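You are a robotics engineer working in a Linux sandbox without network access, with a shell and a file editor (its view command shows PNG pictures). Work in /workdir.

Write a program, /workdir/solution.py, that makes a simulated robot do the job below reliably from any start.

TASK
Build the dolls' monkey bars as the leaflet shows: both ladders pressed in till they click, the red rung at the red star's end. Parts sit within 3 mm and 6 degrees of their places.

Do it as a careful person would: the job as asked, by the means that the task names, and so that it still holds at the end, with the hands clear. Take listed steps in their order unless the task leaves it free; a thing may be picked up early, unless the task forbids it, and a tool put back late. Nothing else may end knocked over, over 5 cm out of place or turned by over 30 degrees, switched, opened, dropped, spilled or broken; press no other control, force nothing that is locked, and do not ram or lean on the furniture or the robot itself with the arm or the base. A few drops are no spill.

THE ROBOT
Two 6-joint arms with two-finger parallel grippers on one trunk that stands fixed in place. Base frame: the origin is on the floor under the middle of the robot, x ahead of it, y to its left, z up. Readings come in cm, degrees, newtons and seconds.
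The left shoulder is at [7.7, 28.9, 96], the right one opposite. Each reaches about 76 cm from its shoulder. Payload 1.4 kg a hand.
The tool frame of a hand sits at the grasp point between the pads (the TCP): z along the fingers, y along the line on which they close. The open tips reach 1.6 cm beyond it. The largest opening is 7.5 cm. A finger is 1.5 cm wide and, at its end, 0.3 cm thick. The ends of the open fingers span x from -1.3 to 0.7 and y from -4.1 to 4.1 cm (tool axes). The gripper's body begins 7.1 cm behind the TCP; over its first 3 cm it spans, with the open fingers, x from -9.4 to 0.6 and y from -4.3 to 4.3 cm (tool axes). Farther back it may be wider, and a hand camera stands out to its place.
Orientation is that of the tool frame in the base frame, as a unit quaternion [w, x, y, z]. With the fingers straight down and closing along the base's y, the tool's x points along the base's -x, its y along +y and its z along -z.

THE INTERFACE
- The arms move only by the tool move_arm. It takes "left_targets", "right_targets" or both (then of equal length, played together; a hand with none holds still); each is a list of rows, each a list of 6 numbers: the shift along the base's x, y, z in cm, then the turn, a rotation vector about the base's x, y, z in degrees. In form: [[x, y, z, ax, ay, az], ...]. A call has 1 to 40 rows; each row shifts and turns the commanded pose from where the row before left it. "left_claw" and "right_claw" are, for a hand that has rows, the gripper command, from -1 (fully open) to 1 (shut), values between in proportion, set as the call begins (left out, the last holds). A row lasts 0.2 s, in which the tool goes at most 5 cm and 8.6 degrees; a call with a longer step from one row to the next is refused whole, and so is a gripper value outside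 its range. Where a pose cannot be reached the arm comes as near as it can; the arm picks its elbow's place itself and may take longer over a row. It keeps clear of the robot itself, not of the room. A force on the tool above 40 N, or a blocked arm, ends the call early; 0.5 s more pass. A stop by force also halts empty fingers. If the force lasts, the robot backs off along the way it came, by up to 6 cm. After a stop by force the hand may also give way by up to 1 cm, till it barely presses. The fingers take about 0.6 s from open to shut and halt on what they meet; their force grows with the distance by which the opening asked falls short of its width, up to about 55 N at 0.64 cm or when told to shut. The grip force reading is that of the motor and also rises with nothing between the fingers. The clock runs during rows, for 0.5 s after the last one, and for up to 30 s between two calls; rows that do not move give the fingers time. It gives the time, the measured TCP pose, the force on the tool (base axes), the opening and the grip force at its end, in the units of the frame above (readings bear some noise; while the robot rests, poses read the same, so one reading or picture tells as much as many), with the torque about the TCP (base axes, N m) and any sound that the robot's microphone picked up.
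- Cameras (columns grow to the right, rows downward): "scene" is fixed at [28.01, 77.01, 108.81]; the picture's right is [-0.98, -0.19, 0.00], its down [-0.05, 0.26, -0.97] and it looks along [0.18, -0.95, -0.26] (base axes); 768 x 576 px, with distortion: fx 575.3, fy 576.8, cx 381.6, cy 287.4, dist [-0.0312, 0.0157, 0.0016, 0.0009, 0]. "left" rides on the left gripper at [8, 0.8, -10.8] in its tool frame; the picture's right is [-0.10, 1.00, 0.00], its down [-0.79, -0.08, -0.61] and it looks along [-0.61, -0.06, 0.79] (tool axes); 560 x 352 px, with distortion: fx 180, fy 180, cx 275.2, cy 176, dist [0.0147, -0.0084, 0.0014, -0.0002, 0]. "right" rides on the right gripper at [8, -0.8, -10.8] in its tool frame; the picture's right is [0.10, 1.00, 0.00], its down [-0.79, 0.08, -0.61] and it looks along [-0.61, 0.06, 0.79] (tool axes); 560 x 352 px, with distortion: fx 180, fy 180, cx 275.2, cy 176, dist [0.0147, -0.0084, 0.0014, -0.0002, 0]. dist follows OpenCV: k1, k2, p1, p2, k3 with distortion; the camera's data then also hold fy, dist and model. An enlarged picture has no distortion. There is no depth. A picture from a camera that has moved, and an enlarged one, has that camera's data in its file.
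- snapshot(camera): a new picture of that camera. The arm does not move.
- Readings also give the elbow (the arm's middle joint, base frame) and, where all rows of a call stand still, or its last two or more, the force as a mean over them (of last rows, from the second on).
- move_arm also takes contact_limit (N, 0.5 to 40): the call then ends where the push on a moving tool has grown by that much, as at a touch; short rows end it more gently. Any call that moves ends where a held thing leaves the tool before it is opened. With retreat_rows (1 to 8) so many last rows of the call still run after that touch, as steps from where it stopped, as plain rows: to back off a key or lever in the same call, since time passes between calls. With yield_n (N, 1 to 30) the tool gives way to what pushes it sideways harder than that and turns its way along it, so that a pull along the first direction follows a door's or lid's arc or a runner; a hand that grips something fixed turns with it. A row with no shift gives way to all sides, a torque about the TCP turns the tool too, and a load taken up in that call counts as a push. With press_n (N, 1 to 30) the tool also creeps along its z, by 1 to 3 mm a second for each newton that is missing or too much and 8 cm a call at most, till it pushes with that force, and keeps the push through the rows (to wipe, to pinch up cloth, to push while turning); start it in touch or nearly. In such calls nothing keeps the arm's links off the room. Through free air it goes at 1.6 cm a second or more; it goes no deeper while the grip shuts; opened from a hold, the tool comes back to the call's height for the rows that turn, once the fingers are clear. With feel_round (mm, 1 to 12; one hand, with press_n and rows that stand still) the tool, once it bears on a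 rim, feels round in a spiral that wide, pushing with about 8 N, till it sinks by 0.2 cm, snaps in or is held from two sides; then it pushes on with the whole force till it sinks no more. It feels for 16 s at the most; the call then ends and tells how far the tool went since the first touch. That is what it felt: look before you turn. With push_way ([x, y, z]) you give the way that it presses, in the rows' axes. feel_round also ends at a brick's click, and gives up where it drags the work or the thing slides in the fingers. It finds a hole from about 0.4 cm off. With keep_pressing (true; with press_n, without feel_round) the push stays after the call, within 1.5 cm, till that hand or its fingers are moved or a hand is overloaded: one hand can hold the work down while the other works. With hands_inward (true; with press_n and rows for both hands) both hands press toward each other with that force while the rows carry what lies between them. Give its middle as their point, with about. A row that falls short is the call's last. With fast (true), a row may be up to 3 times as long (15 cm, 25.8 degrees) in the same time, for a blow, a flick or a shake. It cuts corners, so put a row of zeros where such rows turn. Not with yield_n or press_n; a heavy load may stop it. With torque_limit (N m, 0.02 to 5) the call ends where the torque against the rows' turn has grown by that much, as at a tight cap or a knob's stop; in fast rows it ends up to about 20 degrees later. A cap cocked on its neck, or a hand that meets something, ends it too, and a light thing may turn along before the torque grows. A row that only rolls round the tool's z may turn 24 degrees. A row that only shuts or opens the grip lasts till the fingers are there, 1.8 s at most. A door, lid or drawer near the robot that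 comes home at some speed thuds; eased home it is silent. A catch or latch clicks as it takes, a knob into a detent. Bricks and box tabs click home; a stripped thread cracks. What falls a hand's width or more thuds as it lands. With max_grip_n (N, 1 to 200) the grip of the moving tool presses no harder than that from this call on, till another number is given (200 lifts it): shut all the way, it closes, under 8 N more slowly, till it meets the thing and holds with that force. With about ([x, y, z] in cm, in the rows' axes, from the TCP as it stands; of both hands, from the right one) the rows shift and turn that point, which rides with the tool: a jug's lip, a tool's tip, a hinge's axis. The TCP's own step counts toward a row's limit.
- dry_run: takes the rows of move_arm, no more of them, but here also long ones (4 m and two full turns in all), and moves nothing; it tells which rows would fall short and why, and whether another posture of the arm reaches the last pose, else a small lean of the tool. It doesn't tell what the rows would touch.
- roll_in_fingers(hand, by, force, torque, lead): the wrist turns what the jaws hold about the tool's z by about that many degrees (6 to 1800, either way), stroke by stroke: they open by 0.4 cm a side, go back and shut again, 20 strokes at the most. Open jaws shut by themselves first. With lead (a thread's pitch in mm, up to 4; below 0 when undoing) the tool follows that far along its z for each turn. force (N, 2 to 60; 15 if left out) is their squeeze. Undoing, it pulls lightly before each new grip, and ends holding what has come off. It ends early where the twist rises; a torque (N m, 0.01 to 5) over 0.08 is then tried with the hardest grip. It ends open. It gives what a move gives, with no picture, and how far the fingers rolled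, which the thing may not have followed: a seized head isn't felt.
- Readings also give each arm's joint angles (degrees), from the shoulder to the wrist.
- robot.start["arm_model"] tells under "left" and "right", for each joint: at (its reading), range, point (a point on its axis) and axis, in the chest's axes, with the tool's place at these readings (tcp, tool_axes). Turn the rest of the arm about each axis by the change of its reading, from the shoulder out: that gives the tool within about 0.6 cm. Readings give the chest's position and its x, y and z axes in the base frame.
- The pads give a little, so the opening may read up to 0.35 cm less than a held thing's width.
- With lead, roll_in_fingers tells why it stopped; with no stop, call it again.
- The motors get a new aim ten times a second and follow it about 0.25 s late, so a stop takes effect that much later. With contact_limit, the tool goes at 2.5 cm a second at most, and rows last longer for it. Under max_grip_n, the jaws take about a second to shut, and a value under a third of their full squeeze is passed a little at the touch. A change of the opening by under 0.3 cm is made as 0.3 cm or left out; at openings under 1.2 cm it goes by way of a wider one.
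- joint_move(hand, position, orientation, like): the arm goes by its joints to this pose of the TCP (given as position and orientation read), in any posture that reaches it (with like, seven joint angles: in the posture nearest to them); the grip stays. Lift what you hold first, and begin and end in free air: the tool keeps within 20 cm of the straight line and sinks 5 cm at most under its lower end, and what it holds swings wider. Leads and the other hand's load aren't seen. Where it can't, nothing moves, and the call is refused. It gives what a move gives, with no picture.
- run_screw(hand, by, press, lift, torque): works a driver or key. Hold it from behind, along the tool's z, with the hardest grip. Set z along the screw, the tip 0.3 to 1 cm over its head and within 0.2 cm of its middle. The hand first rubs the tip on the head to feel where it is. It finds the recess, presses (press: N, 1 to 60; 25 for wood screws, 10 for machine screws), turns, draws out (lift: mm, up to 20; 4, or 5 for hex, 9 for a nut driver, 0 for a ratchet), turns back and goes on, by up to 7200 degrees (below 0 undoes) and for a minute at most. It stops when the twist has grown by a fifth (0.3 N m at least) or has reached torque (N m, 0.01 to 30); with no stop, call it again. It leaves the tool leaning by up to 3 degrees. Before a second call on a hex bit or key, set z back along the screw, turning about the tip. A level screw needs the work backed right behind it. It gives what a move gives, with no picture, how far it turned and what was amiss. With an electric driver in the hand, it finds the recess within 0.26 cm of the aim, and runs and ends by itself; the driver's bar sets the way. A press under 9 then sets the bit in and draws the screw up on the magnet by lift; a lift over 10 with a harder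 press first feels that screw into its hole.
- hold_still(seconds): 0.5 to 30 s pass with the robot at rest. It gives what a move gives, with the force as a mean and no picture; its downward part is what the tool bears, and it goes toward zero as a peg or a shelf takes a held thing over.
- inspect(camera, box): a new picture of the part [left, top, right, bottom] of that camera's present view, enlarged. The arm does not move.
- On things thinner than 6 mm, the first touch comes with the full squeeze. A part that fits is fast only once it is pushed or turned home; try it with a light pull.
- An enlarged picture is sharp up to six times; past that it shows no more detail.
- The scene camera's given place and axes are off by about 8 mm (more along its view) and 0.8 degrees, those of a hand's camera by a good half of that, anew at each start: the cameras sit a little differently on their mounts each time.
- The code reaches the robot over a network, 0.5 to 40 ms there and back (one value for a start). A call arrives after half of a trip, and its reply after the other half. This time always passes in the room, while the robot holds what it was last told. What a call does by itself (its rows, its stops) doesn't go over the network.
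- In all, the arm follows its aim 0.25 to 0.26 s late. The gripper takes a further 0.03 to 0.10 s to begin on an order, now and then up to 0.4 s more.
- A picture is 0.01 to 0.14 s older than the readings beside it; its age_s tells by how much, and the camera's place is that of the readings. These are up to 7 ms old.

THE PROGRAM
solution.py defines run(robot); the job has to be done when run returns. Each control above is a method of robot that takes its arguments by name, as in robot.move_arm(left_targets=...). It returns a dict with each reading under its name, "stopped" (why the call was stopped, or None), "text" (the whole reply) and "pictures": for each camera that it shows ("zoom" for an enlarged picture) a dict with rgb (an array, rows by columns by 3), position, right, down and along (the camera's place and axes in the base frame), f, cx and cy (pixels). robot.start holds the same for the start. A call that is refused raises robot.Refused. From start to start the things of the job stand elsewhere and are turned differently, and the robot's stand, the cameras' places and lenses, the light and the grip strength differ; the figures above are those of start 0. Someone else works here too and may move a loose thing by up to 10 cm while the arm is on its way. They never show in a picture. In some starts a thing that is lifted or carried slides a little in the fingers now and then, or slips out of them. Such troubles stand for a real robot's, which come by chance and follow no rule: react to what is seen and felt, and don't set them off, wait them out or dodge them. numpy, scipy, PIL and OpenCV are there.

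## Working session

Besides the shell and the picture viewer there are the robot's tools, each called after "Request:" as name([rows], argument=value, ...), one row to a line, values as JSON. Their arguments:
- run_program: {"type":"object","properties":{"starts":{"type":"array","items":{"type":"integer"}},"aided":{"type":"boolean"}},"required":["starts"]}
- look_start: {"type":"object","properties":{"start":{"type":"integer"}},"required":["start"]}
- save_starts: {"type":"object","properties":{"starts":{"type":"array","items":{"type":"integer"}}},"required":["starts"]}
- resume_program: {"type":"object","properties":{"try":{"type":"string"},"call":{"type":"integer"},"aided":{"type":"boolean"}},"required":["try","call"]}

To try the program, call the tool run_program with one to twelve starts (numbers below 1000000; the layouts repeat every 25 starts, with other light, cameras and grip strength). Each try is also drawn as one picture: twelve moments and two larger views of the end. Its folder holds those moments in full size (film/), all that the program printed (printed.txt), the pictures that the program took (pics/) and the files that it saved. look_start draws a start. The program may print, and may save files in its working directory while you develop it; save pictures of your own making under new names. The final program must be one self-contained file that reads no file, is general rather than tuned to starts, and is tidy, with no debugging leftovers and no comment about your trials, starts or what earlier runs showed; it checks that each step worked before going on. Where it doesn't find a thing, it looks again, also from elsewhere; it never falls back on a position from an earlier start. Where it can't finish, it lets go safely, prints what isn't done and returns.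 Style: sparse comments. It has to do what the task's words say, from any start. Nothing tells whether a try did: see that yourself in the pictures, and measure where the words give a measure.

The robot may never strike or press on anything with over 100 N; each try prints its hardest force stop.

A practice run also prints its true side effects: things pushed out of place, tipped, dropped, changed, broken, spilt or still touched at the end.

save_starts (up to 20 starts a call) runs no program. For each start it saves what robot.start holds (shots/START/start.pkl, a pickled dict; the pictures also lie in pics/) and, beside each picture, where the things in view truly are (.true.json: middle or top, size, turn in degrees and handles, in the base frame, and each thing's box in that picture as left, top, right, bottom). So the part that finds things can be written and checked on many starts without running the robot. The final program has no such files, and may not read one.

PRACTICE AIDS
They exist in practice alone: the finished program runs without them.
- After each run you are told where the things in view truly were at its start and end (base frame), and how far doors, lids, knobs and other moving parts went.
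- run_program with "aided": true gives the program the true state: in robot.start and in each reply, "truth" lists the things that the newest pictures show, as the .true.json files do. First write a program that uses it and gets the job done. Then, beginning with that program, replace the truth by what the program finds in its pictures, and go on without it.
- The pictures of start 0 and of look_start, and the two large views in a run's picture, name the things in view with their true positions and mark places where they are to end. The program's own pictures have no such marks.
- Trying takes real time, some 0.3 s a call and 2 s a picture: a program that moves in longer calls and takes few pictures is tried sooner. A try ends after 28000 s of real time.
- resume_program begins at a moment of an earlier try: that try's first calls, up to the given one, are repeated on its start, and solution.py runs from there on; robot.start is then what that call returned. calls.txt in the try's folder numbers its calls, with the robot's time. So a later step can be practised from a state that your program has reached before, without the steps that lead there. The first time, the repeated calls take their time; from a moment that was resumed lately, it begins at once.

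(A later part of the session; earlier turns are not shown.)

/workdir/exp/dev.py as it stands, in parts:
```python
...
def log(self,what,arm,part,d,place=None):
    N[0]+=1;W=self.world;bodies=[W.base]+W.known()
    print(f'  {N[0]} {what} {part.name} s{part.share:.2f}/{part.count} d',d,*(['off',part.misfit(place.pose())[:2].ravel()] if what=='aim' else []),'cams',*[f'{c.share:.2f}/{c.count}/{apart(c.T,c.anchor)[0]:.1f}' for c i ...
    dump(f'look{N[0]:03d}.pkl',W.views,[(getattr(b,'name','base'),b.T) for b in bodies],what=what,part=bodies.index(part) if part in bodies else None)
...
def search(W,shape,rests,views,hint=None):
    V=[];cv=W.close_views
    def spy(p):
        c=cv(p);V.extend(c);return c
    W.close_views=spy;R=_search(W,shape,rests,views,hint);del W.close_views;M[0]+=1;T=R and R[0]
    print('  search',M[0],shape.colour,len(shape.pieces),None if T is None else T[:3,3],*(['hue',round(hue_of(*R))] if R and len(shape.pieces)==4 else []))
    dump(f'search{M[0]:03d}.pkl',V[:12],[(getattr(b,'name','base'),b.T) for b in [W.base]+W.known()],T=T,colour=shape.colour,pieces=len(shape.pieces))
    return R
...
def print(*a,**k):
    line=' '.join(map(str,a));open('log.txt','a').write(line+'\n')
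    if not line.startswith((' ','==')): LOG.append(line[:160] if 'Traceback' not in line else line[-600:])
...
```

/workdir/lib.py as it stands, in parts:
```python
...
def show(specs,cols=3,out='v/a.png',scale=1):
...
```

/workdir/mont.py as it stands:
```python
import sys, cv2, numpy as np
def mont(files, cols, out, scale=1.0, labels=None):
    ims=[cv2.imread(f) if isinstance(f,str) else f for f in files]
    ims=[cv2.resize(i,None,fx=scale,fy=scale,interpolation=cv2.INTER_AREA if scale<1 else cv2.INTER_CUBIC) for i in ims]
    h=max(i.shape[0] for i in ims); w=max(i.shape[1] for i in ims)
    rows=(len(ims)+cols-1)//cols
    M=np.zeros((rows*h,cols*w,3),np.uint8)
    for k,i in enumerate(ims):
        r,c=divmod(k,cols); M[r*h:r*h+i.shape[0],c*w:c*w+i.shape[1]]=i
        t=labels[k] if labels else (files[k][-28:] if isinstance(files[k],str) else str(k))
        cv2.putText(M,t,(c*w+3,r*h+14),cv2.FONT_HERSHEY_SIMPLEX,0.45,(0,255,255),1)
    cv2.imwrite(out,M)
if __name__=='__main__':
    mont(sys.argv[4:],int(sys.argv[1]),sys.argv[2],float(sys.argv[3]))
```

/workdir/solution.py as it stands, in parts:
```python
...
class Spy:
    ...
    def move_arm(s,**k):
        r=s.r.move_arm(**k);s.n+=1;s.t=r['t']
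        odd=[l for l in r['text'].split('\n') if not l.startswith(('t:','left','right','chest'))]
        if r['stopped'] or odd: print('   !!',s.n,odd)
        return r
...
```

```bash
cd /workdir && for s in 24 6 7 23; do echo "## $s"; grep -E "TRIAL|PUSH|!!|: " runs/022_start$s/log.txt | cut -c1-160; done
```

```text
## 24
looking: the base was not found
  TRIAL 0 H [0.92 0.8  1.03 1.05 1.06 1.06] off [ 0.11 -0.18  0.99] False
  TRIAL -0.12 H [0.75 0.68 0.96 0.98 1.01 1.02] off [ 0.1  -0.18  0.98] False
  TRIAL -0.24 H [0.88 0.7  1.02 1.06 1.07 1.04] off [ 0.18 -0.12  1.05] False
  TRIAL 0 H [0.77 0.67 0.98 1.04 1.01 1.05] off [ 0.1  -0.18  0.98] False
  TRIAL -0.12 H [0.79 0.73 0.98 1.01 1.05 1.03] off [ 0.14 -0.16  1.04] False
  TRIAL -0.24 H [0.83 0.7  1.01 1.02 1.03 1.03] off [ 0.04 -0.18  0.99] False
  TRIAL 0 H [0.9  0.76 1.04 1.05 1.08 1.08] off [ 0.19 -0.11  1.08] False
  TRIAL -0.12 H [0.78 0.7  1.01 1.01 1.03 1.04] off [ 0.11 -0.19  1.  ] False
  TRIAL -0.24 H [0.81 0.71 0.95 0.97 0.99 1.  ] off [ 0.11 -0.17  0.98] False
## 6
  TRIAL 0 H [0.44 0.08] off [0. 0. 0.] False
   !! 167 ['heard: snap']
  TRIAL -0.12 H [0.89 0.78 0.91 0.16] off [ 0.09 -0.07  0.89] True
  TRIAL 0 H [0.99 0.89 0.21] off [0.2  0.13 1.03] False
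  TRIAL -0.12 H [ 0.81 -0.03] off [0. 0. 0.] False
  TRIAL -0.24 H [0.77 0.08] off [0. 0. 0.] False
ladder: the held ladder was not seen
  TRIAL 0 H [0.56 0.13] off [0. 0. 0.] False
  TRIAL -0.12 H [0.57 0.28] off [0. 0. 0.] False
  TRIAL -0.24 H [0.87 0.05] off [0. 0. 0.] False
  TRIAL 0 H [0.62 0.12] off [0. 0. 0.] False
  TRIAL -0.12 H [1.21 1.13 1.27 1.29 1.33 1.31] off [0.14 0.23 1.22] False
  TRIAL -0.24 H [1.17 1.08 1.26 1.32 1.31 1.32] off [0.22 0.18 1.23] False
  TRIAL 0 H [1.09 1.06 1.28 1.32 1.34 1.38] off [0.29 0.09 1.25] False
  TRIAL -0.12 H [1.12 1.06 1.22 1.27 1.3  1.36] off [0.33 0.19 1.23] False
  TRIAL -0.24 H [0.77 0.08] off [0. 0. 0.] False
  PUSH 3 [ 0.05  0.06 -0.08  0.63 -0.33 -0.04] [-0.2 -1.1  4. ]
  PUSH 6 [ 0.02  0.08 -0.27  0.59 -0.27  0.19] [-0.2 -0.8  7.9]
  PUSH 9 [-0.08  0.15 -0.42  0.63 -0.31  0.31] [ 0.4 -0.2 10. ]
  PUSH 12 [-0.16  0.13 -0.62  0.48 -0.45  0.46] [ 0.2 -0.5 12.7]
   !! 451 ['heard: snap']
  PUSH 15 [-0.15  0.3  -0.89  0.48 -0.38  1.  ] [ 0.3 -0.2 14.4]
## 7
  TRIAL 0 H [0.84 0.81 0.94 0.98 0.3 ] off [0.12 0.02 0.9 ] False
   !! 200 ['heard: snap']
  TRIAL -0.12 H [0.74 0.7  0.91 0.16] off [0.13 0.02 0.91] True
   !! 262 ['heard: snap']
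  TRIAL 0 H [0.92 0.89 1.02 1.04 0.29] off [0.12 0.07 0.99] True
## 23
  TRIAL 0 H [0.91 0.68 0.18] off [ 0.15 -0.12  0.96] False
   !! 198 ['heard: snap']
  TRIAL -0.12 H [0.75 0.67 0.12] off [ 0.08 -0.08  0.92] True
  TRIAL 0 H [-0.11 -0.2 ] off [0. 0. 0.] False
  TRIAL -0.12 H [-0.12 -0.16] off [0. 0. 0.] False
  TRIAL -0.24 H [-0.06 -0.12] off [0. 0. 0.] False
  TRIAL 0 H [-0.11 -0.15] off [0. 0. 0.] False
  TRIAL -0.12 H [-0.13 -0.12] off [0. 0. 0.] False
  TRIAL -0.24 H [-0.07 -0.07] off [0. 0. 0.] False
  TRIAL 0 H [-0.1  -0.06] off [0. 0. 0.] False
  TRIAL -0.12 H [-0.13 -0.16] off [0. 0. 0.] False
  TRIAL -0.24 H [-0.07 -0.1 ] off [0. 0. 0.] False
  PUSH 3 [-0.08 -0.48 -0.41  0.38 -0.34 -0.91] [  9.5 -11.4   1.9]
  PUSH 6 [-0.08 -0.46 -0.58  0.41 -0.39 -1.05] [  9.2 -10.5   5.1]
  PUSH 9 [-0.09 -0.46 -0.73  0.45 -0.32 -1.11] [ 9.3 -9.4  7.3]
  PUSH 12 [-0.24 -0.6  -0.93  0.52 -0.53 -1.04] [ 7.8 -8.5 10.7]
  PUSH 15 [-0.34 -0.5  -1.27  0.81 -0.58 -0.99] [ 6.1 -7.7 13.2]
  PUSH 18 [-0.4  -0.45 -1.53  0.96 -0.54 -0.9 ] [ 4.3 -6.3 16.8]
  PUSH 21 [-0.48 -0.51 -1.68  0.9  -0.74 -1.11] [ 5.5 -8.1 18.5]
  PUSH 23 [-0.44 -0.45 -1.79  1.07 -0.89 -1.  ] [ 1.3 -3.3 21.4]
  PUSH 25 [-0.49 -0.51 -1.9   0.98 -1.02 -1.03] [ 4.8 -8.  23.4]
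   !! 346 ['stops so far: 1', 'stopped in row 5 (left hand): the arm was blocked; the commanded pose is now the measured one']
ladder: stopped in row 5 (left hand): the arm was blocked; the commanded pose is now the measured one
   !! 347 ['stops so far: 1']
   !! 349 ['stops so far: 1']
   !! 354 ['stops so far: 1']
   !! 355 ['stops so far: 1']
   !! 356 ['stops so far: 1']
   !! 357 ['stops so far: 1']
   !! 358 ['stops so far: 1']
   !! 359 ['stops so far: 1']
   !! 360 ['stops so far: 1']
   !! 361 ['stops so far: 1']
  TRIAL 0 H [-0.21 -0.26] off [0. 0. 0.] False
   !! 362 ['stops so far: 1']
   !! 367 ['stops so far: 1']
   !! 368 ['stops so far: 1']
   !! 369 ['stops so far: 1']
   !! 370 ['stops so far: 1']
   !! 371 ['stops so far: 1']
   !! 372 ['stops so far: 1']
   !! 373 ['stops so far: 1']
   !! 374 ['stops so far: 1']
  TRIAL -0.12 H [-0.09 -0.18] off [0. 0. 0.] False
   !! 375 ['stops so far: 1']
   !! 380 ['stops so far: 1']
   !! 381 ['stops so far: 1']
   !! 382 ['stops so far: 1']
   !! 383 ['stops so far: 1']
   !! 384 ['stops so far: 1']
   !! 385 ['stops so far: 1']
   !! 386 ['stops so far: 1']
   !! 387 ['stops so far: 1']
  TRIAL -0.24 H [-0.04 -0.1 ] off [0. 0. 0.] False
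   !! 388 ['stops so far: 1']
   !! 393 ['stops so far: 1']
   !! 394 ['stops so far: 1']
   !! 395 ['stops so far: 1']
   !! 396 ['stops so far: 1']
   !! 397 ['stops so far: 1']
   !! 398 ['stops so far: 1']
   !! 399 ['stops so far: 1']
   !! 400 ['stops so far: 1']
  TRIAL 0 H [-0.04 -0.04] off [0. 0. 0.] False
   !! 401 ['stops so far: 1']
   !! 406 ['stops so far: 1']
   !! 407 ['stops so far: 1']
   !! 408 ['stops so far: 1']
   !! 409 ['stops so far: 1']
   !! 410 ['stops so far: 1']
   !! 411 ['stops so far: 1']
   !! 412 ['stops so far: 1']
   !! 413 ['stops so far: 1']
  TRIAL -0.12 H [-0.09 -0.14] off [0. 0. 0.] False
   !! 414 ['stops so far: 1']
   !! 419 ['stops so far: 1']
   !! 420 ['stops so far: 1']
   !! 421 ['stops so far: 1']
   !! 422 ['stops so far: 1']
   !! 423 ['stops so far: 1']
   !! 424 ['stops so far: 1']
   !! 425 ['stops so far: 1']
   !! 426 ['stops so far: 1']
  TRIAL -0.24 H [-0.05 -0.08] off [0. 0. 0.] False
   !! 427 ['stops so far: 1']
   !! 432 ['stops so far: 1']
   !! 433 ['stops so far: 1']
   !! 434 ['stops so far: 1']
   !! 435 ['stops so far: 1']
   !! 436 ['stops so far: 1']
   !! 437 ['stops so far: 1']
   !! 438 ['stops so far: 1']
   !! 439 ['stops so far: 1']
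  TRIAL 0 H [-0.1  -0.16] off [0. 0. 0.] False
   !! 440 ['stops so far: 1']
   !! 445 ['stops so far: 1']
   !! 446 ['stops so far: 1']
   !! 447 ['stops so far: 1']
   !! 448 ['stops so far: 1']
   !! 449 ['stops so far: 1']
   !! 450 ['stops so far: 1']
   !! 451 ['stops so far: 1']
   !! 452 ['stops so far: 1']
  TRIAL -0.12 H [-0.14 -0.16] off [0. 0. 0.] False
   !! 453 ['stops so far: 1']
   !! 458 ['stops so far: 1']
   !! 459 ['stops so far: 1']
   !! 460 ['stops so far: 1']
   !! 461 ['stops so far: 1']
   !! 462 ['stops so far: 1']
   !! 463 ['stops so far: 1']
   !! 464 ['stops so far: 1']
   !! 465 ['stops so far: 1']
  TRIAL -0.24 H [-0.08 -0.1 ] off [0. 0. 0.] False
   !! 466 ['stops so far: 1']
  PUSH 3 [ 0.13 -0.23 -0.44  0.27 -0.16 -0.65] [  9.3 -12.3   2.3]
   !! 467 ['stops so far: 1']
  PUSH 6 [ 0.16 -0.19 -0.55  0.32 -0.1  -0.38] [  7.8 -11.2   5.7]
   !! 468 ['stops so far: 1']
  PUSH 9 [ 0.12 -0.21 -0.75  0.35 -0.01 -0.11] [ 5.  -7.9 10.2]
   !! 469 ['stops so far: 1']
  PUSH 12 [ 0.01 -0.25 -0.97  0.55  0.17 -0.17] [ 3.4 -5.7 13.2]
   !! 470 ['stops so far: 1']
  PUSH 15 [-0.19 -0.44 -1.16  0.74 -0.05  0.06] [-1.4 -1.3 16.7]
   !! 471 ['stops so far: 1']
  PUSH 18 [-0.33 -0.35 -1.57  1.04 -0.02  0.11] [-0.6 -3.4 18.6]
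   !! 472 ['stops so far: 1']
  PUSH 21 [-0.4  -0.4  -1.73  1.2  -0.05 -0.1 ] [-2.7 -2.  22.3]
   !! 473 ['stops so far: 1']
  PUSH 23 [-0.47 -0.38 -2.12  1.38  0.1  -0.02] [-3.4  0.3 24.2]
   !! 474 ['stops so far: 1']
  PUSH 25 [-0.54 -0.33 -2.51  1.67  0.21 -0.01] [-3.1 -1.4 25.4]
   !! 475 ['stops so far: 2', 'stopped in row 5 (left hand): the arm was blocked; the commanded pose is now the measured one']
ladder: stopped in row 5 (left hand): the arm was blocked; the commanded pose is now the measured one
   !! 476 ['stops so far: 2']
   !! 478 ['heard: pop', 'stops so far: 3, the hardest at 47 N', 'stopped in row 3 (left hand): the force on the tool passed its limit at 47 N (the readings are
ladder: stopped in row 3 (left hand): the force on the tool passed its limit at 47 N (the readings are from after the stop); the commanded pose is now the measu
   !! 479 ['stops so far: 3, the hardest at 47 N']
   !! 481 ['stops so far: 3, the hardest at 47 N']
   !! 486 ['stops so far: 3, the hardest at 47 N']
   !! 487 ['stops so far: 3, the hardest at 47 N']
   !! 488 ['stops so far: 3, the hardest at 47 N']
   !! 489 ['stops so far: 3, the hardest at 47 N']
   !! 490 ['stops so far: 3, the hardest at 47 N']
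   !! 491 ['stops so far: 3, the hardest at 47 N']
   !! 492 ['stops so far: 3, the hardest at 47 N']
   !! 497 ['stops so far: 3, the hardest at 47 N']
   !! 498 ['stops so far: 3, the hardest at 47 N']
   !! 499 ['stops so far: 3, the hardest at 47 N']
   !! 500 ['stops so far: 3, the hardest at 47 N']
   !! 501 ['stops so far: 3, the hardest at 47 N']
   !! 502 ['stops so far: 3, the hardest at 47 N']
   !! 503 ['stops so far: 3, the hardest at 47 N']
   !! 508 ['stops so far: 3, the hardest at 47 N']
   !! 509 ['stops so far: 3, the hardest at 47 N']
   !! 510 ['stops so far: 3, the hardest at 47 N']
   !! 511 ['stops so far: 3, the hardest at 47 N']
   !! 512 ['stops so far: 3, the hardest at 47 N']
   !! 513 ['stops so far: 3, the hardest at 47 N']
   !! 514 ['stops so far: 3, the hardest at 47 N']
   !! 515 ['stops so far: 3, the hardest at 47 N']
  TRIAL 0 H [0.44 0.06] off [0. 0. 0.] False
   !! 516 ['stops so far: 3, the hardest at 47 N']
   !! 521 ['stops so far: 3, the hardest at 47 N']
   !! 522 ['stops so far: 3, the hardest at 47 N']
   !! 523 ['stops so far: 3, the hardest at 47 N']
   !! 524 ['stops so far: 3, the hardest at 47 N']
   !! 525 ['stops so far: 3, the hardest at 47 N']
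   !! 526 ['stops so far: 3, the hardest at 47 N']
   !! 527 ['stops so far: 3, the hardest at 47 N']
   !! 528 ['stops so far: 3, the hardest at 47 N']
   !! 533 ['stops so far: 3, the hardest at 47 N']
  TRIAL -0.12 H [0.69 0.6  0.22] off [ 0.04 -0.02  0.87] False
   !! 534 ['stops so far: 3, the hardest at 47 N']
   !! 539 ['stops so far: 3, the hardest at 47 N']
   !! 540 ['stops so far: 3, the hardest at 47 N']
   !! 541 ['stops so far: 3, the hardest at 47 N']
   !! 542 ['stops so far: 3, the hardest at 47 N']
   !! 543 ['stops so far: 3, the hardest at 47 N']
   !! 544 ['stops so far: 3, the hardest at 47 N']
   !! 545 ['stops so far: 3, the hardest at 47 N']
   !! 546 ['stops so far: 3, the hardest at 47 N']
   !! 551 ['stops so far: 3, the hardest at 47 N']
   !! 552 ['stops so far: 3, the hardest at 47 N']
   !! 553 ['stops so far: 3, the hardest at 47 N']
   !! 554 ['stops so far: 3, the hardest at 47 N']
  TRIAL -0.24 H [0.89 0.75 0.86 0.87 0.91 0.93] off [ 0.08 -0.03  0.9 ] False
   !! 555 ['stops so far: 3, the hardest at 47 N']
   !! 560 ['stops so far: 3, the hardest at 47 N']
   !! 561 ['stops so far: 3, the hardest at 47 N']
   !! 562 ['stops so far: 3, the hardest at 47 N']
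   !! 563 ['stops so far: 3, the hardest at 47 N']
   !! 564 ['stops so far: 3, the hardest at 47 N']
   !! 565 ['stops so far: 3, the hardest at 47 N']
   !! 566 ['stops so far: 3, the hardest at 47 N']
   !! 567 ['stops so far: 3, the hardest at 47 N']
   !! 572 ['stops so far: 3, the hardest at 47 N']
  TRIAL 0 H [0.73 0.65 0.19] off [ 0.06 -0.05  0.9 ] False
   !! 573 ['stops so far: 3, the hardest at 47 N']
   !! 578 ['stops so far: 3, the hardest at 47 N']
   !! 579 ['stops so far: 3, the hardest at 47 N']
   !! 580 ['stops so far: 3, the hardest at 47 N']
   !! 581 ['stops so far: 3, the hardest at 47 N']
   !! 582 ['stops so far: 3, the hardest at 47 N']
   !! 583 ['stops so far: 3, the hardest at 47 N']
   !! 584 ['stops so far: 3, the hardest at 47 N']
   !! 585 ['stops so far: 3, the hardest at 47 N']
   !! 590 ['stops so far: 3, the hardest at 47 N']
  TRIAL -0.12 H [0.68 0.61 0.26] off [ 0.04 -0.02  0.88] False
   !! 591 ['stops so far: 3, the hardest at 47 N']
   !! 596 ['stops so far: 3, the hardest at 47 N']
   !! 597 ['stops so far: 3, the hardest at 47 N']
   !! 598 ['stops so far: 3, the hardest at 47 N']
  TRIAL -0.24 H [0.8  0.27] off [0. 0. 0.] False
   !! 599 ['stops so far: 3, the hardest at 47 N']
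   !! 604 ['stops so far: 3, the hardest at 47 N']
   !! 605 ['stops so far: 3, the hardest at 47 N']
   !! 606 ['stops so far: 3, the hardest at 47 N']
   !! 607 ['stops so far: 3, the hardest at 47 N']
   !! 608 ['stops so far: 3, the hardest at 47 N']
   !! 609 ['stops so far: 3, the hardest at 47 N']
   !! 610 ['stops so far: 3, the hardest at 47 N']
   !! 615 ['stops so far: 3, the hardest at 47 N']
   !! 616 ['stops so far: 3, the hardest at 47 N']
   !! 617 ['stops so far: 3, the hardest at 47 N']
   !! 618 ['stops so far: 3, the hardest at 47 N']
   !! 619 ['stops so far: 3, the hardest at 47 N']
   !! 620 ['stops so far: 3, the hardest at 47 N']
   !! 621 ['stops so far: 3, the hardest at 47 N']
   !! 622 ['stops so far: 3, the hardest at 47 N']
  TRIAL 0 H [0.51 0.1 ] off [0. 0. 0.] False
   !! 623 ['stops so far: 3, the hardest at 47 N']
   !! 628 ['stops so far: 3, the hardest at 47 N']
   !! 629 ['stops so far: 3, the hardest at 47 N']
   !! 630 ['stops so far: 3, the hardest at 47 N']
   !! 631 ['stops so far: 3, the hardest at 47 N']
   !! 632 ['stops so far: 3, the hardest at 47 N']
   !! 633 ['stops so far: 3, the hardest at 47 N']
   !! 634 ['stops so far: 3, the hardest at 47 N']
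   !! 635 ['stops so far: 3, the hardest at 47 N']
  TRIAL -0.12 H [ 0.71 -0.  ] off [0. 0. 0.] False
   !! 636 ['stops so far: 3, the hardest at 47 N']
   !! 641 ['stops so far: 3, the hardest at 47 N']
   !! 642 ['stops so far: 3, the hardest at 47 N']
   !! 643 ['stops so far: 3, the hardest at 47 N']
   !! 644 ['stops so far: 3, the hardest at 47 N']
   !! 645 ['stops so far: 3, the hardest at 47 N']
   !! 646 ['stops so far: 3, the hardest at 47 N']
   !! 647 ['stops so far: 3, the hardest at 47 N']
   !! 652 ['stops so far: 3, the hardest at 47 N']
   !! 653 ['stops so far: 3, the hardest at 47 N']
   !! 654 ['stops so far: 3, the hardest at 47 N']
   !! 655 ['stops so far: 3, the hardest at 47 N']
   !! 656 ['stops so far: 3, the hardest at 47 N']
   !! 657 ['stops so far: 3, the hardest at 47 N']
   !! 658 ['stops so far: 3, the hardest at 47 N']
   !! 659 ['stops so far: 3, the hardest at 47 N']
  TRIAL -0.24 H [0.8  0.46] off [0. 0. 0.] False
   !! 660 ['stops so far: 3, the hardest at 47 N']
  PUSH 3 [-0.02 -0.26 -0.19  0.31 -0.05 -1.07] [-2.9  2.3  3.9]
   !! 661 ['stops so far: 3, the hardest at 47 N']
  PUSH 6 [-0.05 -0.29 -0.37  0.31  0.14 -1.21] [ 0.1 -0.9  8.2]
   !! 662 ['stops so far: 3, the hardest at 47 N']
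  PUSH 9 [-0.03 -0.27 -0.53  0.42 -0.08 -1.31] [ 0.1 -1.  11.7]
   !! 663 ['stops so far: 3, the hardest at 47 N']
  PUSH 12 [-0.06 -0.28 -0.71  0.52  0.07 -1.4 ] [-2.6  0.5 12.6]
   !! 664 ['heard: snap', 'stops so far: 3, the hardest at 47 N']
  PUSH 15 [-0.12 -0.27 -1.    0.61  0.26 -1.57] [-3.1  1.4 16.3]
   !! 665 ['stops so far: 3, the hardest at 47 N']
   !! 666 ['stops so far: 3, the hardest at 47 N']
   !! 667 ['stops so far: 3, the hardest at 47 N']
   !! 668 ['stops so far: 3, the hardest at 47 N']
   !! 671 ['stops so far: 3, the hardest at 47 N']
   !! 672 ['stops so far: 3, the hardest at 47 N']
   !! 674 ['stops so far: 3, the hardest at 47 N']
   !! 676 ['stops so far: 3, the hardest at 47 N']
   !! 678 ['stops so far: 3, the hardest at 47 N']
   !! 679 ['stops so far: 3, the hardest at 47 N']
   !! 680 ['stops so far: 3, the hardest at 47 N']
   !! 681 ['stops so far: 3, the hardest at 47 N']
   !! 682 ['stops so far: 3, the hardest at 47 N']
   !! 683 ['stops so far: 3, the hardest at 47 N']
   !! 684 ['stops so far: 3, the hardest at 47 N']
   !! 685 ['stops so far: 3, the hardest at 47 N']
   !! 686 ['stops so far: 3, the hardest at 47 N']
   !! 687 ['stops so far: 3, the hardest at 47 N']
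   !! 688 ['stops so far: 3, the hardest at 47 N']
   !! 689 ['stops so far: 3, the hardest at 47 N']
   !! 690 ['stops so far: 3, the hardest at 47 N']
   !! 692 ['stops so far: 3, the hardest at 47 N']
   !! 693 ['stops so far: 3, the hardest at 47 N']
   !! 698 ['stops so far: 3, the hardest at 47 N']
   !! 703 ['stops so far: 3, the hardest at 47 N']
   !! 704 ['stops so far: 3, the hardest at 47 N']
   !! 705 ['stops so far: 3, the hardest at 47 N']
   !! 706 ['stops so far: 3, the hardest at 47 N']
   !! 707 ['stops so far: 3, the hardest at 47 N']
   !! 708 ['stops so far: 3, the hardest at 47 N']
   !! 709 ['stops so far: 3, the hardest at 47 N']
   !! 714 ['stops so far: 3, the hardest at 47 N']
   !! 715 ['stops so far: 3, the hardest at 47 N']
   !! 716 ['stops so far: 3, the hardest at 47 N']
   !! 717 ['stops so far: 3, the hardest at 47 N']
   !! 718 ['stops so far: 3, the hardest at 47 N']
   !! 719 ['stops so far: 3, the hardest at 47 N']
   !! 720 ['stops so far: 3, the hardest at 47 N']
   !! 721 ['stops so far: 3, the hardest at 47 N']
  TRIAL 0 H [0.36 0.14] off [0. 0. 0.] False
   !! 722 ['stops so far: 3, the hardest at 47 N']
   !! 727 ['stops so far: 3, the hardest at 47 N']
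   !! 728 ['stops so far: 3, the hardest at 47 N']
   !! 729 ['stops so far: 3, the hardest at 47 N']
   !! 730 ['stops so far: 3, the hardest at 47 N']
   !! 731 ['stops so far: 3, the hardest at 47 N']
   !! 732 ['stops so far: 3, the hardest at 47 N']
   !! 733 ['stops so far: 3, the hardest at 47 N']
   !! 734 ['stops so far: 3, the hardest at 47 N']
   !! 739 ['stops so far: 3, the hardest at 47 N']
   !! 740 ['stops so far: 3, the hardest at 47 N']
   !! 741 ['stops so far: 3, the hardest at 47 N']
   !! 742 ['stops so far: 3, the hardest at 47 N']
  TRIAL -0.12 H [0.8  0.72 0.95 0.99 1.04 1.09] off [ 0.09 -0.05  0.93] False
   !! 743 ['stops so far: 3, the hardest at 47 N']
   !! 748 ['stops so far: 3, the hardest at 47 N']
   !! 749 ['stops so far: 3, the hardest at 47 N']
   !! 750 ['stops so far: 3, the hardest at 47 N']
   !! 751 ['stops so far: 3, the hardest at 47 N']
   !! 752 ['stops so far: 3, the hardest at 47 N']
   !! 753 ['stops so far: 3, the hardest at 47 N']
   !! 754 ['stops so far: 3, the hardest at 47 N']
   !! 755 ['stops so far: 3, the hardest at 47 N']
  TRIAL -0.24 H [ 0.68 -0.  ] off [0. 0. 0.] False
   !! 756 ['stops so far: 3, the hardest at 47 N']
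   !! 761 ['stops so far: 3, the hardest at 47 N']
   !! 762 ['stops so far: 3, the hardest at 47 N']
   !! 763 ['stops so far: 3, the hardest at 47 N']
   !! 764 ['stops so far: 3, the hardest at 47 N']
   !! 765 ['stops so far: 3, the hardest at 47 N']
   !! 766 ['stops so far: 3, the hardest at 47 N']
   !! 767 ['stops so far: 3, the hardest at 47 N']
   !! 772 ['stops so far: 3, the hardest at 47 N']
   !! 773 ['stops so far: 3, the hardest at 47 N']
   !! 774 ['stops so far: 3, the hardest at 47 N']
   !! 775 ['stops so far: 3, the hardest at 47 N']
   !! 776 ['stops so far: 3, the hardest at 47 N']
   !! 777 ['stops so far: 3, the hardest at 47 N']
   !! 778 ['stops so far: 3, the hardest at 47 N']
   !! 779 ['stops so far: 3, the hardest at 47 N']
   !! 784 ['stops so far: 3, the hardest at 47 N']
   !! 785 ['stops so far: 3, the hardest at 47 N']
   !! 786 ['stops so far: 3, the hardest at 47 N']
   !! 787 ['heard: snap', 'stops so far: 3, the hardest at 47 N']
  TRIAL 0 H [0.87 0.83 0.97 1.01 1.06 0.24] off [0.04 0.   0.95] True
   !! 788 ['stops so far: 3, the hardest at 47 N']
   !! 789 ['stops so far: 3, the hardest at 47 N']
   !! 790 ['stops so far: 3, the hardest at 47 N']
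   !! 791 ['stops so far: 3, the hardest at 47 N']
```

```bash
cd /workdir && sed -i "s/('t:','left','right','chest')/('t:','left','right','chest','stops so')/" exp/dev.py && grep -n -A16 "TRIAL -0.12 H \[0.75 0.67" runs/022_start23/log.txt | cut -c1-175; echo; grep -n -B7 -A7 "not seen" runs/022_start6/log.txt | cut -c1-175; grep -n -B2 -m2 TRIAL runs/022_start24/log.txt | cut -c1-175
```

```text
58:  TRIAL -0.12 H [0.75 0.67 0.12] off [ 0.08 -0.08  0.92] True
59-  11 check ladder s0.85/447 d [ 0.01 -0.49  0.04  0.03 -0.05  0.03  0.   -0.28  0.03] cams 0.92/379/0.2 0.80/325/0.8
60-== t181 c204 ladder left cost 0.0 [ 0.8  -0.    7.67] lean 70 w 1.2 spin 0 from [ 55.29 -11.08  83.24] 
61-  12 sight ladder s0.94/249 d [ 0.07  0.24 -0.21  0.04 -0.04  5.29] cams 0.94/249/0.3
62-  13 sight ladder s0.69/171 d [-0.82  0.02 -0.28 -0.18  0.28 -0.77] cams 0.79/171/0.1
63-  14 sight ladder s0.79/171 d [ 0.77 -0.19  0.06 -0.11 -0.28 -1.52] cams 0.86/171/0.1
64-   closed 1.12 [0.11 0.14 0.03 0.44 0.03 0.49]
65-  15 lifted ladder s0.75/53 d [-0.29  0.19 -0.1  -1.44  1.52 -1.28] cams 0.75/53/0.1
66-  16 aim ladder s0.80/600 d [-0.26  0.08  0.3  -1.41 -3.43  1.83] off [ 0.   -0.04  0.02  0.   -0.02  0.02] cams 0.90/546/0.5 0.86/915/1.0
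67-   settle 9.015542999628934
68-  TRIAL 0 H [-0.11 -0.2 ] off [0. 0. 0.] False
69-  17 aim ladder s0.82/605 d [-0.01  0.05  0.03  0.26 -0.16  0.58] off [ 0.   -0.03  0.02  0.   -0.01  0.02] cams 0.93/549/0.5 0.86/911/1.0
70-   settle 8.831094827407673
71-  TRIAL -0.12 H [-0.12 -0.16] off [0. 0. 0.] False
72-  18 aim ladder s0.87/615 d [ 0.    0.05  0.01 -0.49 -0.07  0.23] off [ 0.   -0.03  0.02  0.   -0.01  0.02] cams 0.91/544/0.4 0.86/915/1.0
73-   settle 8.850460022090711
74-  TRIAL -0.24 H [-0.06 -0.12] off [0. 0. 0.] False

57-   settle 0.8331946116336236
58-  22 aim ladder s0.92/703 d [-0.01 -0.    0.07  0.12 -0.04 -0.05] off [-0.18 -0.16  1.3  -0.18 -0.12  1.3 ] cams 1.00/313/0.3 0.82/979/0.8
59-   settle 0.5889786197420268
60-  TRIAL -0.24 H [0.77 0.08] off [0. 0. 0.] False
61-  23 aim ladder s0.93/694 d [ 0.    0.   -0.01 -0.06 -0.21  0.05] off [-0.01 -0.15  1.6  -0.01 -0.12  1.6 ] cams 1.00/286/0.3 0.84/994/0.9
62-   settle 0.9119790521217983
63-  24 aim ladder s0.52/848 d [0. 0. 0. 0. 0. 0.] off [0.05 0.16 1.68 0.05 0.12 1.7 ] cams 0.91/450/0.3 0.85/1004/0.9
64:ladder: the held ladder was not seen
65-== t254 c252 ladder right cost 0.0 [-0.27  0.05 10.38] lean 76 w 1.2 spin 0 from [55.2  10.13 87.02] 
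66-  25 aim ladder s0.93/509 d [ 0.2   0.    0.25  0.14 -0.42 -0.13] off [0.35 0.02 3.37 0.35 0.02 3.44] cams 0.92/164/0.3 0.78/856/0.9
67-  26 aim ladder s0.92/825 d [-0.07  0.04  0.07  0.26  0.08  0.41] off [ 0.02 -0.09  2.    0.02 -0.13  1.98] cams 0.92/369/0.3 0.83/1000/0.9
68-   settle 1.6655965573334708
69-  27 aim ladder s0.72/801 d [-0.19  0.01  0.2   0.28 -0.05  0.01] off [-0.07  0.07  1.1  -0.07  0.12  1.1 ] cams 0.94/518/0.2 0.79/884/0.8
70-   settle 2.7634041680887913
71-  TRIAL 0 H [0.56 0.13] off [0. 0. 0.] False
31-   settle 0.6442830081563526
32-  8 aim ladder s0.84/612 d [-0.   -0.02 -0.03  0.13  0.15 -0.28] off [ 0.11 -0.17  1.02  0.11 -0.19  0.96] cams 0.91/642/0.2 0.84/729/0.2
33:  TRIAL 0 H [0.92 0.8  1.03 1.05 1.06 1.06] off [ 0.11 -0.18  0.99] False
--
35-   settle 0.2634009201460261
36-  10 aim ladder s0.83/607 d [-0.01 -0.01 -0.03  0.07  0.27 -0.22] off [ 0.1  -0.18  1.01  0.1  -0.18  0.96] cams 0.92/644/0.2 0.83/722/0.2
37:  TRIAL -0.12 H [0.75 0.68 0.96 0.98 1.01 1.02] off [ 0.1  -0.18  0.98] False
```

```bash
cd /workdir && python3 -c "
from lib import *
show([('022_start24',10,[0,1,2,3]),('022_start23',11,[0,1]),('022_start6',24,[0,1,2])],3,scale=1)
"
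```

```text
(no output)
```

View /workdir/v/a.png

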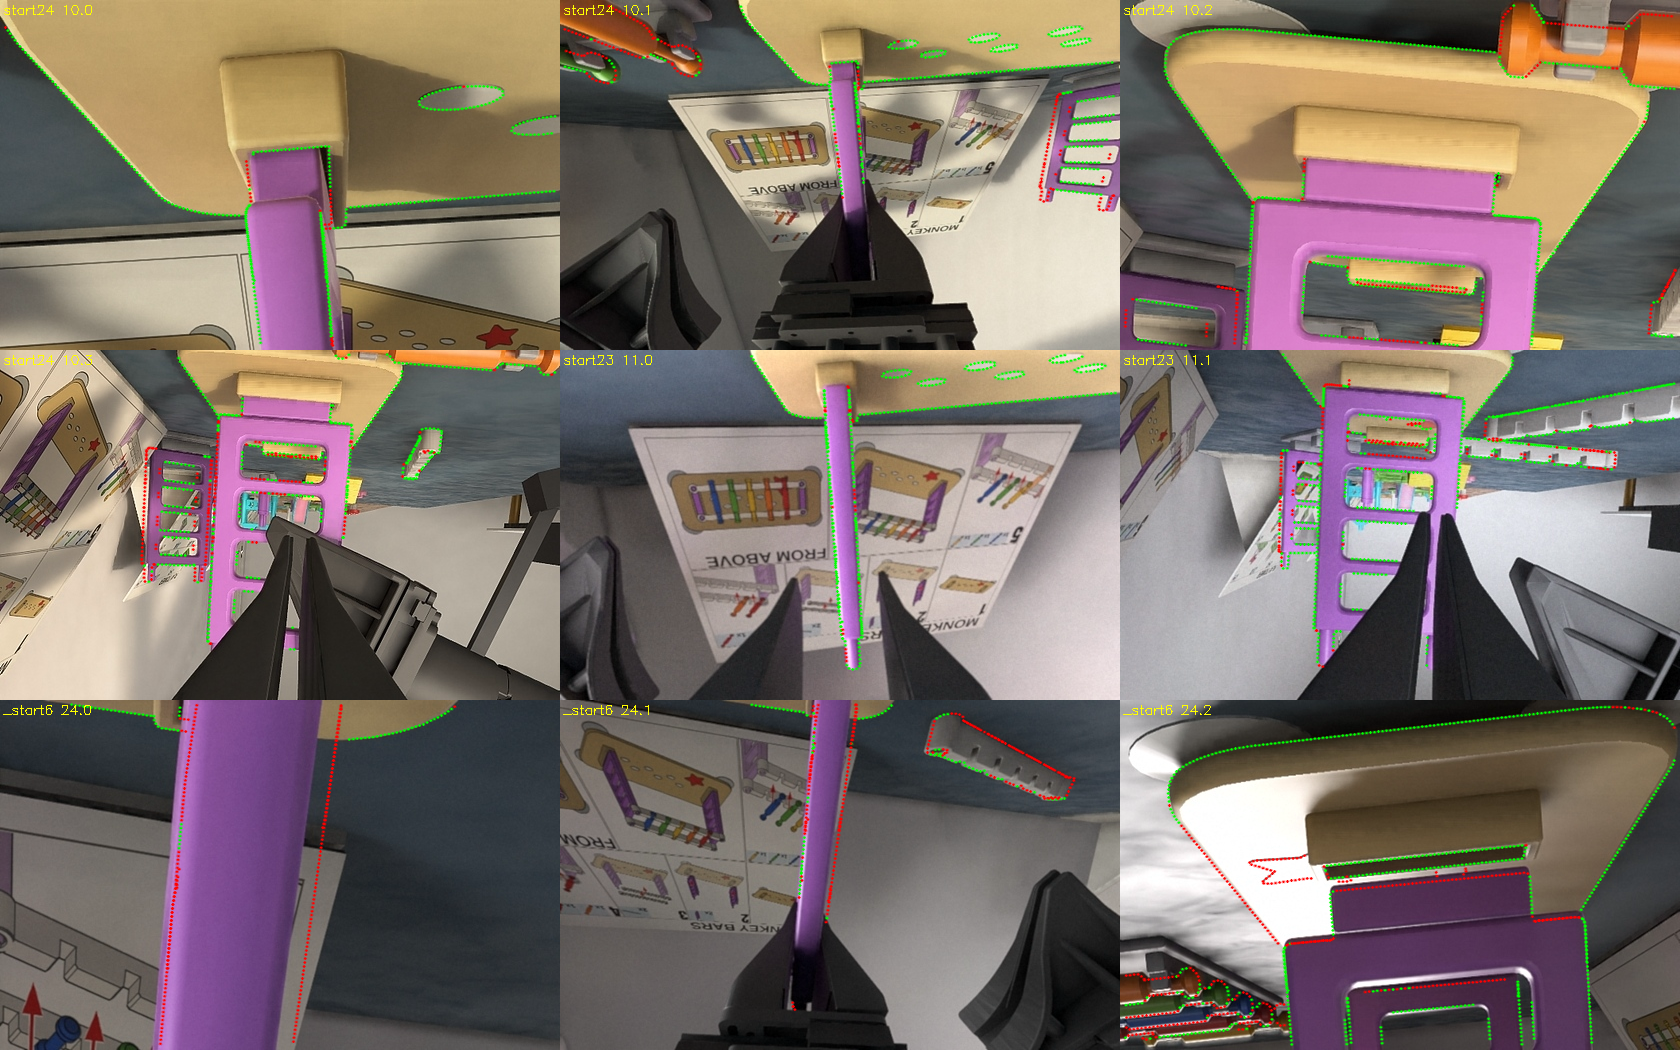

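```bash
cd /workdir && cat > holdstats.py <<'E'
import re,glob,sys,numpy as np
np.set_printoptions(precision=1,suppress=True,linewidth=200)
name=sys.argv[1]
for f in sorted(sum((glob.glob(f'runs/{r}_start*/log.txt') for r in sys.argv[2:]),[])):
    out=[];cur=None
    for l in open(f):
        if l.startswith('=='):
            cur=[] if name in l.split('cost')[0] else None
            if cur is not None: out.append(cur)
        elif cur is not None and (' aim ' in l or ' lifted ' in l):
            cur.append([float(x) for x in re.search(r' d \[(.*?)\]',l).group(1).split()][3:])
    S=[np.cumsum(c,0) for c in out if len(c)>3]
    print(f[5:16].ljust(12),' | '.join('x %4.1f %4.1f %4.1f z %4.1f %4.1f %4.1f'%(s[0,0],s[2,0],s[-1,0],s[0,2],s[2,2],s[-1,2]) for s in S[:3]))
E
python3 holdstats.py ladder 018 019 020; echo; python3 holdstats.py rail 019 020 | head -9
```

```text
018_start1/  x -1.0 -1.1 -1.3 z  0.1  0.3  0.3 | x -1.2 -1.1 -1.3 z -0.1  0.1  0.3
018_start2/  x  0.0  0.0 -0.1 z  0.1  0.4  0.1 | x  0.0 -0.5 -0.2 z -0.4 -0.2 -0.2
018_start4/  
018_start6/  x -0.5 -0.0 -0.0 z  0.8  1.0  0.6 | x -1.0 -0.3 -0.8 z  0.4  0.6  0.2
019_start12  x -0.1 -0.6  0.5 z -0.2 -0.2 -0.2 | x  0.5 -0.6 -0.2 z -0.3 -0.2  0.1
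019_start16  x -0.1 -0.2 -0.0 z  0.0  0.6  0.9 | x  0.9 -0.3  0.2 z -0.0 -0.4 -0.5
019_start19  x -0.4 -0.1  0.1 z -0.2 -0.1 -0.7 | x -0.3 -0.3 -0.2 z  1.0  1.0  0.8
019_start4/  x  1.1 -0.2  0.3 z -0.3 -0.5 -0.0 | x  0.0  0.0  0.7 z  0.0  0.2  0.1
020_start17  x -0.6 -0.5 -0.5 z  0.5  0.1  0.2 | x  0.1 -0.3 -0.8 z -0.2  0.2  0.8
020_start21  x -0.1 -0.6 -0.2 z  0.4  0.4  0.5
020_start22  x -0.1 -0.7 -1.4 z -0.6 -0.8 -0.6 | x -0.6 -1.0 -1.2 z -1.1 -0.9 -0.5
020_start23  x -0.2 -1.0 -0.9 z -1.7  0.2  0.4 | x  0.0  0.2  0.6 z  0.0  0.1 -0.3
020_start24  x -0.9  1.7  2.0 z  0.5  1.9  1.0
020_start3/  x -0.4 -0.6  0.1 z  0.2  0.1 -0.3 | x -1.0 -0.9 -0.4 z  0.8  0.7  0.1
020_start5/  x -1.5 -0.2  0.1 z -0.8 -0.5 -0.3 | x -1.5 -0.5 -1.4 z -1.0 -0.3  0.4
020_start7/  x  0.2 -1.9 -2.4 z -0.1 -0.7  0.2 | x  0.8 -1.0 -0.5 z -0.6 -0.8 -0.3

019_start12  x  0.1  0.1  0.8 z  0.1  0.1  0.4 | x -0.0  0.0 -0.0 z -0.1  0.0 -0.0
019_start16  x -0.1  0.2 -1.0 z -0.1  0.3 -0.5 | x  0.3  0.8  0.6 z  0.2  0.6  0.5
019_start19  x -0.0 -0.0 -0.1 z  0.0  0.1  0.2 | x  0.4  0.2  0.1 z  0.2  0.0 -0.0
019_start4/  x -0.0 -0.0 -0.0 z -0.0  0.0 -0.0 | x -0.0 -0.1  0.1 z  0.1  0.1 -0.0
020_start17  x  0.2  0.1 -0.0 z  0.0  0.1  0.0 | x  0.0  0.2  0.1 z -0.1  0.1 -0.1
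020_start21  
020_start22  x  3.7 -0.2 -0.4 z  2.6 -0.1 -0.1 | x  0.1  0.1  0.0 z  0.1  0.2  0.2
020_start23  x  0.1  0.6  0.3 z -0.1  0.3  0.3 | x  0.1  0.4  0.5 z  0.2  0.4  0.5
020_start24  
```

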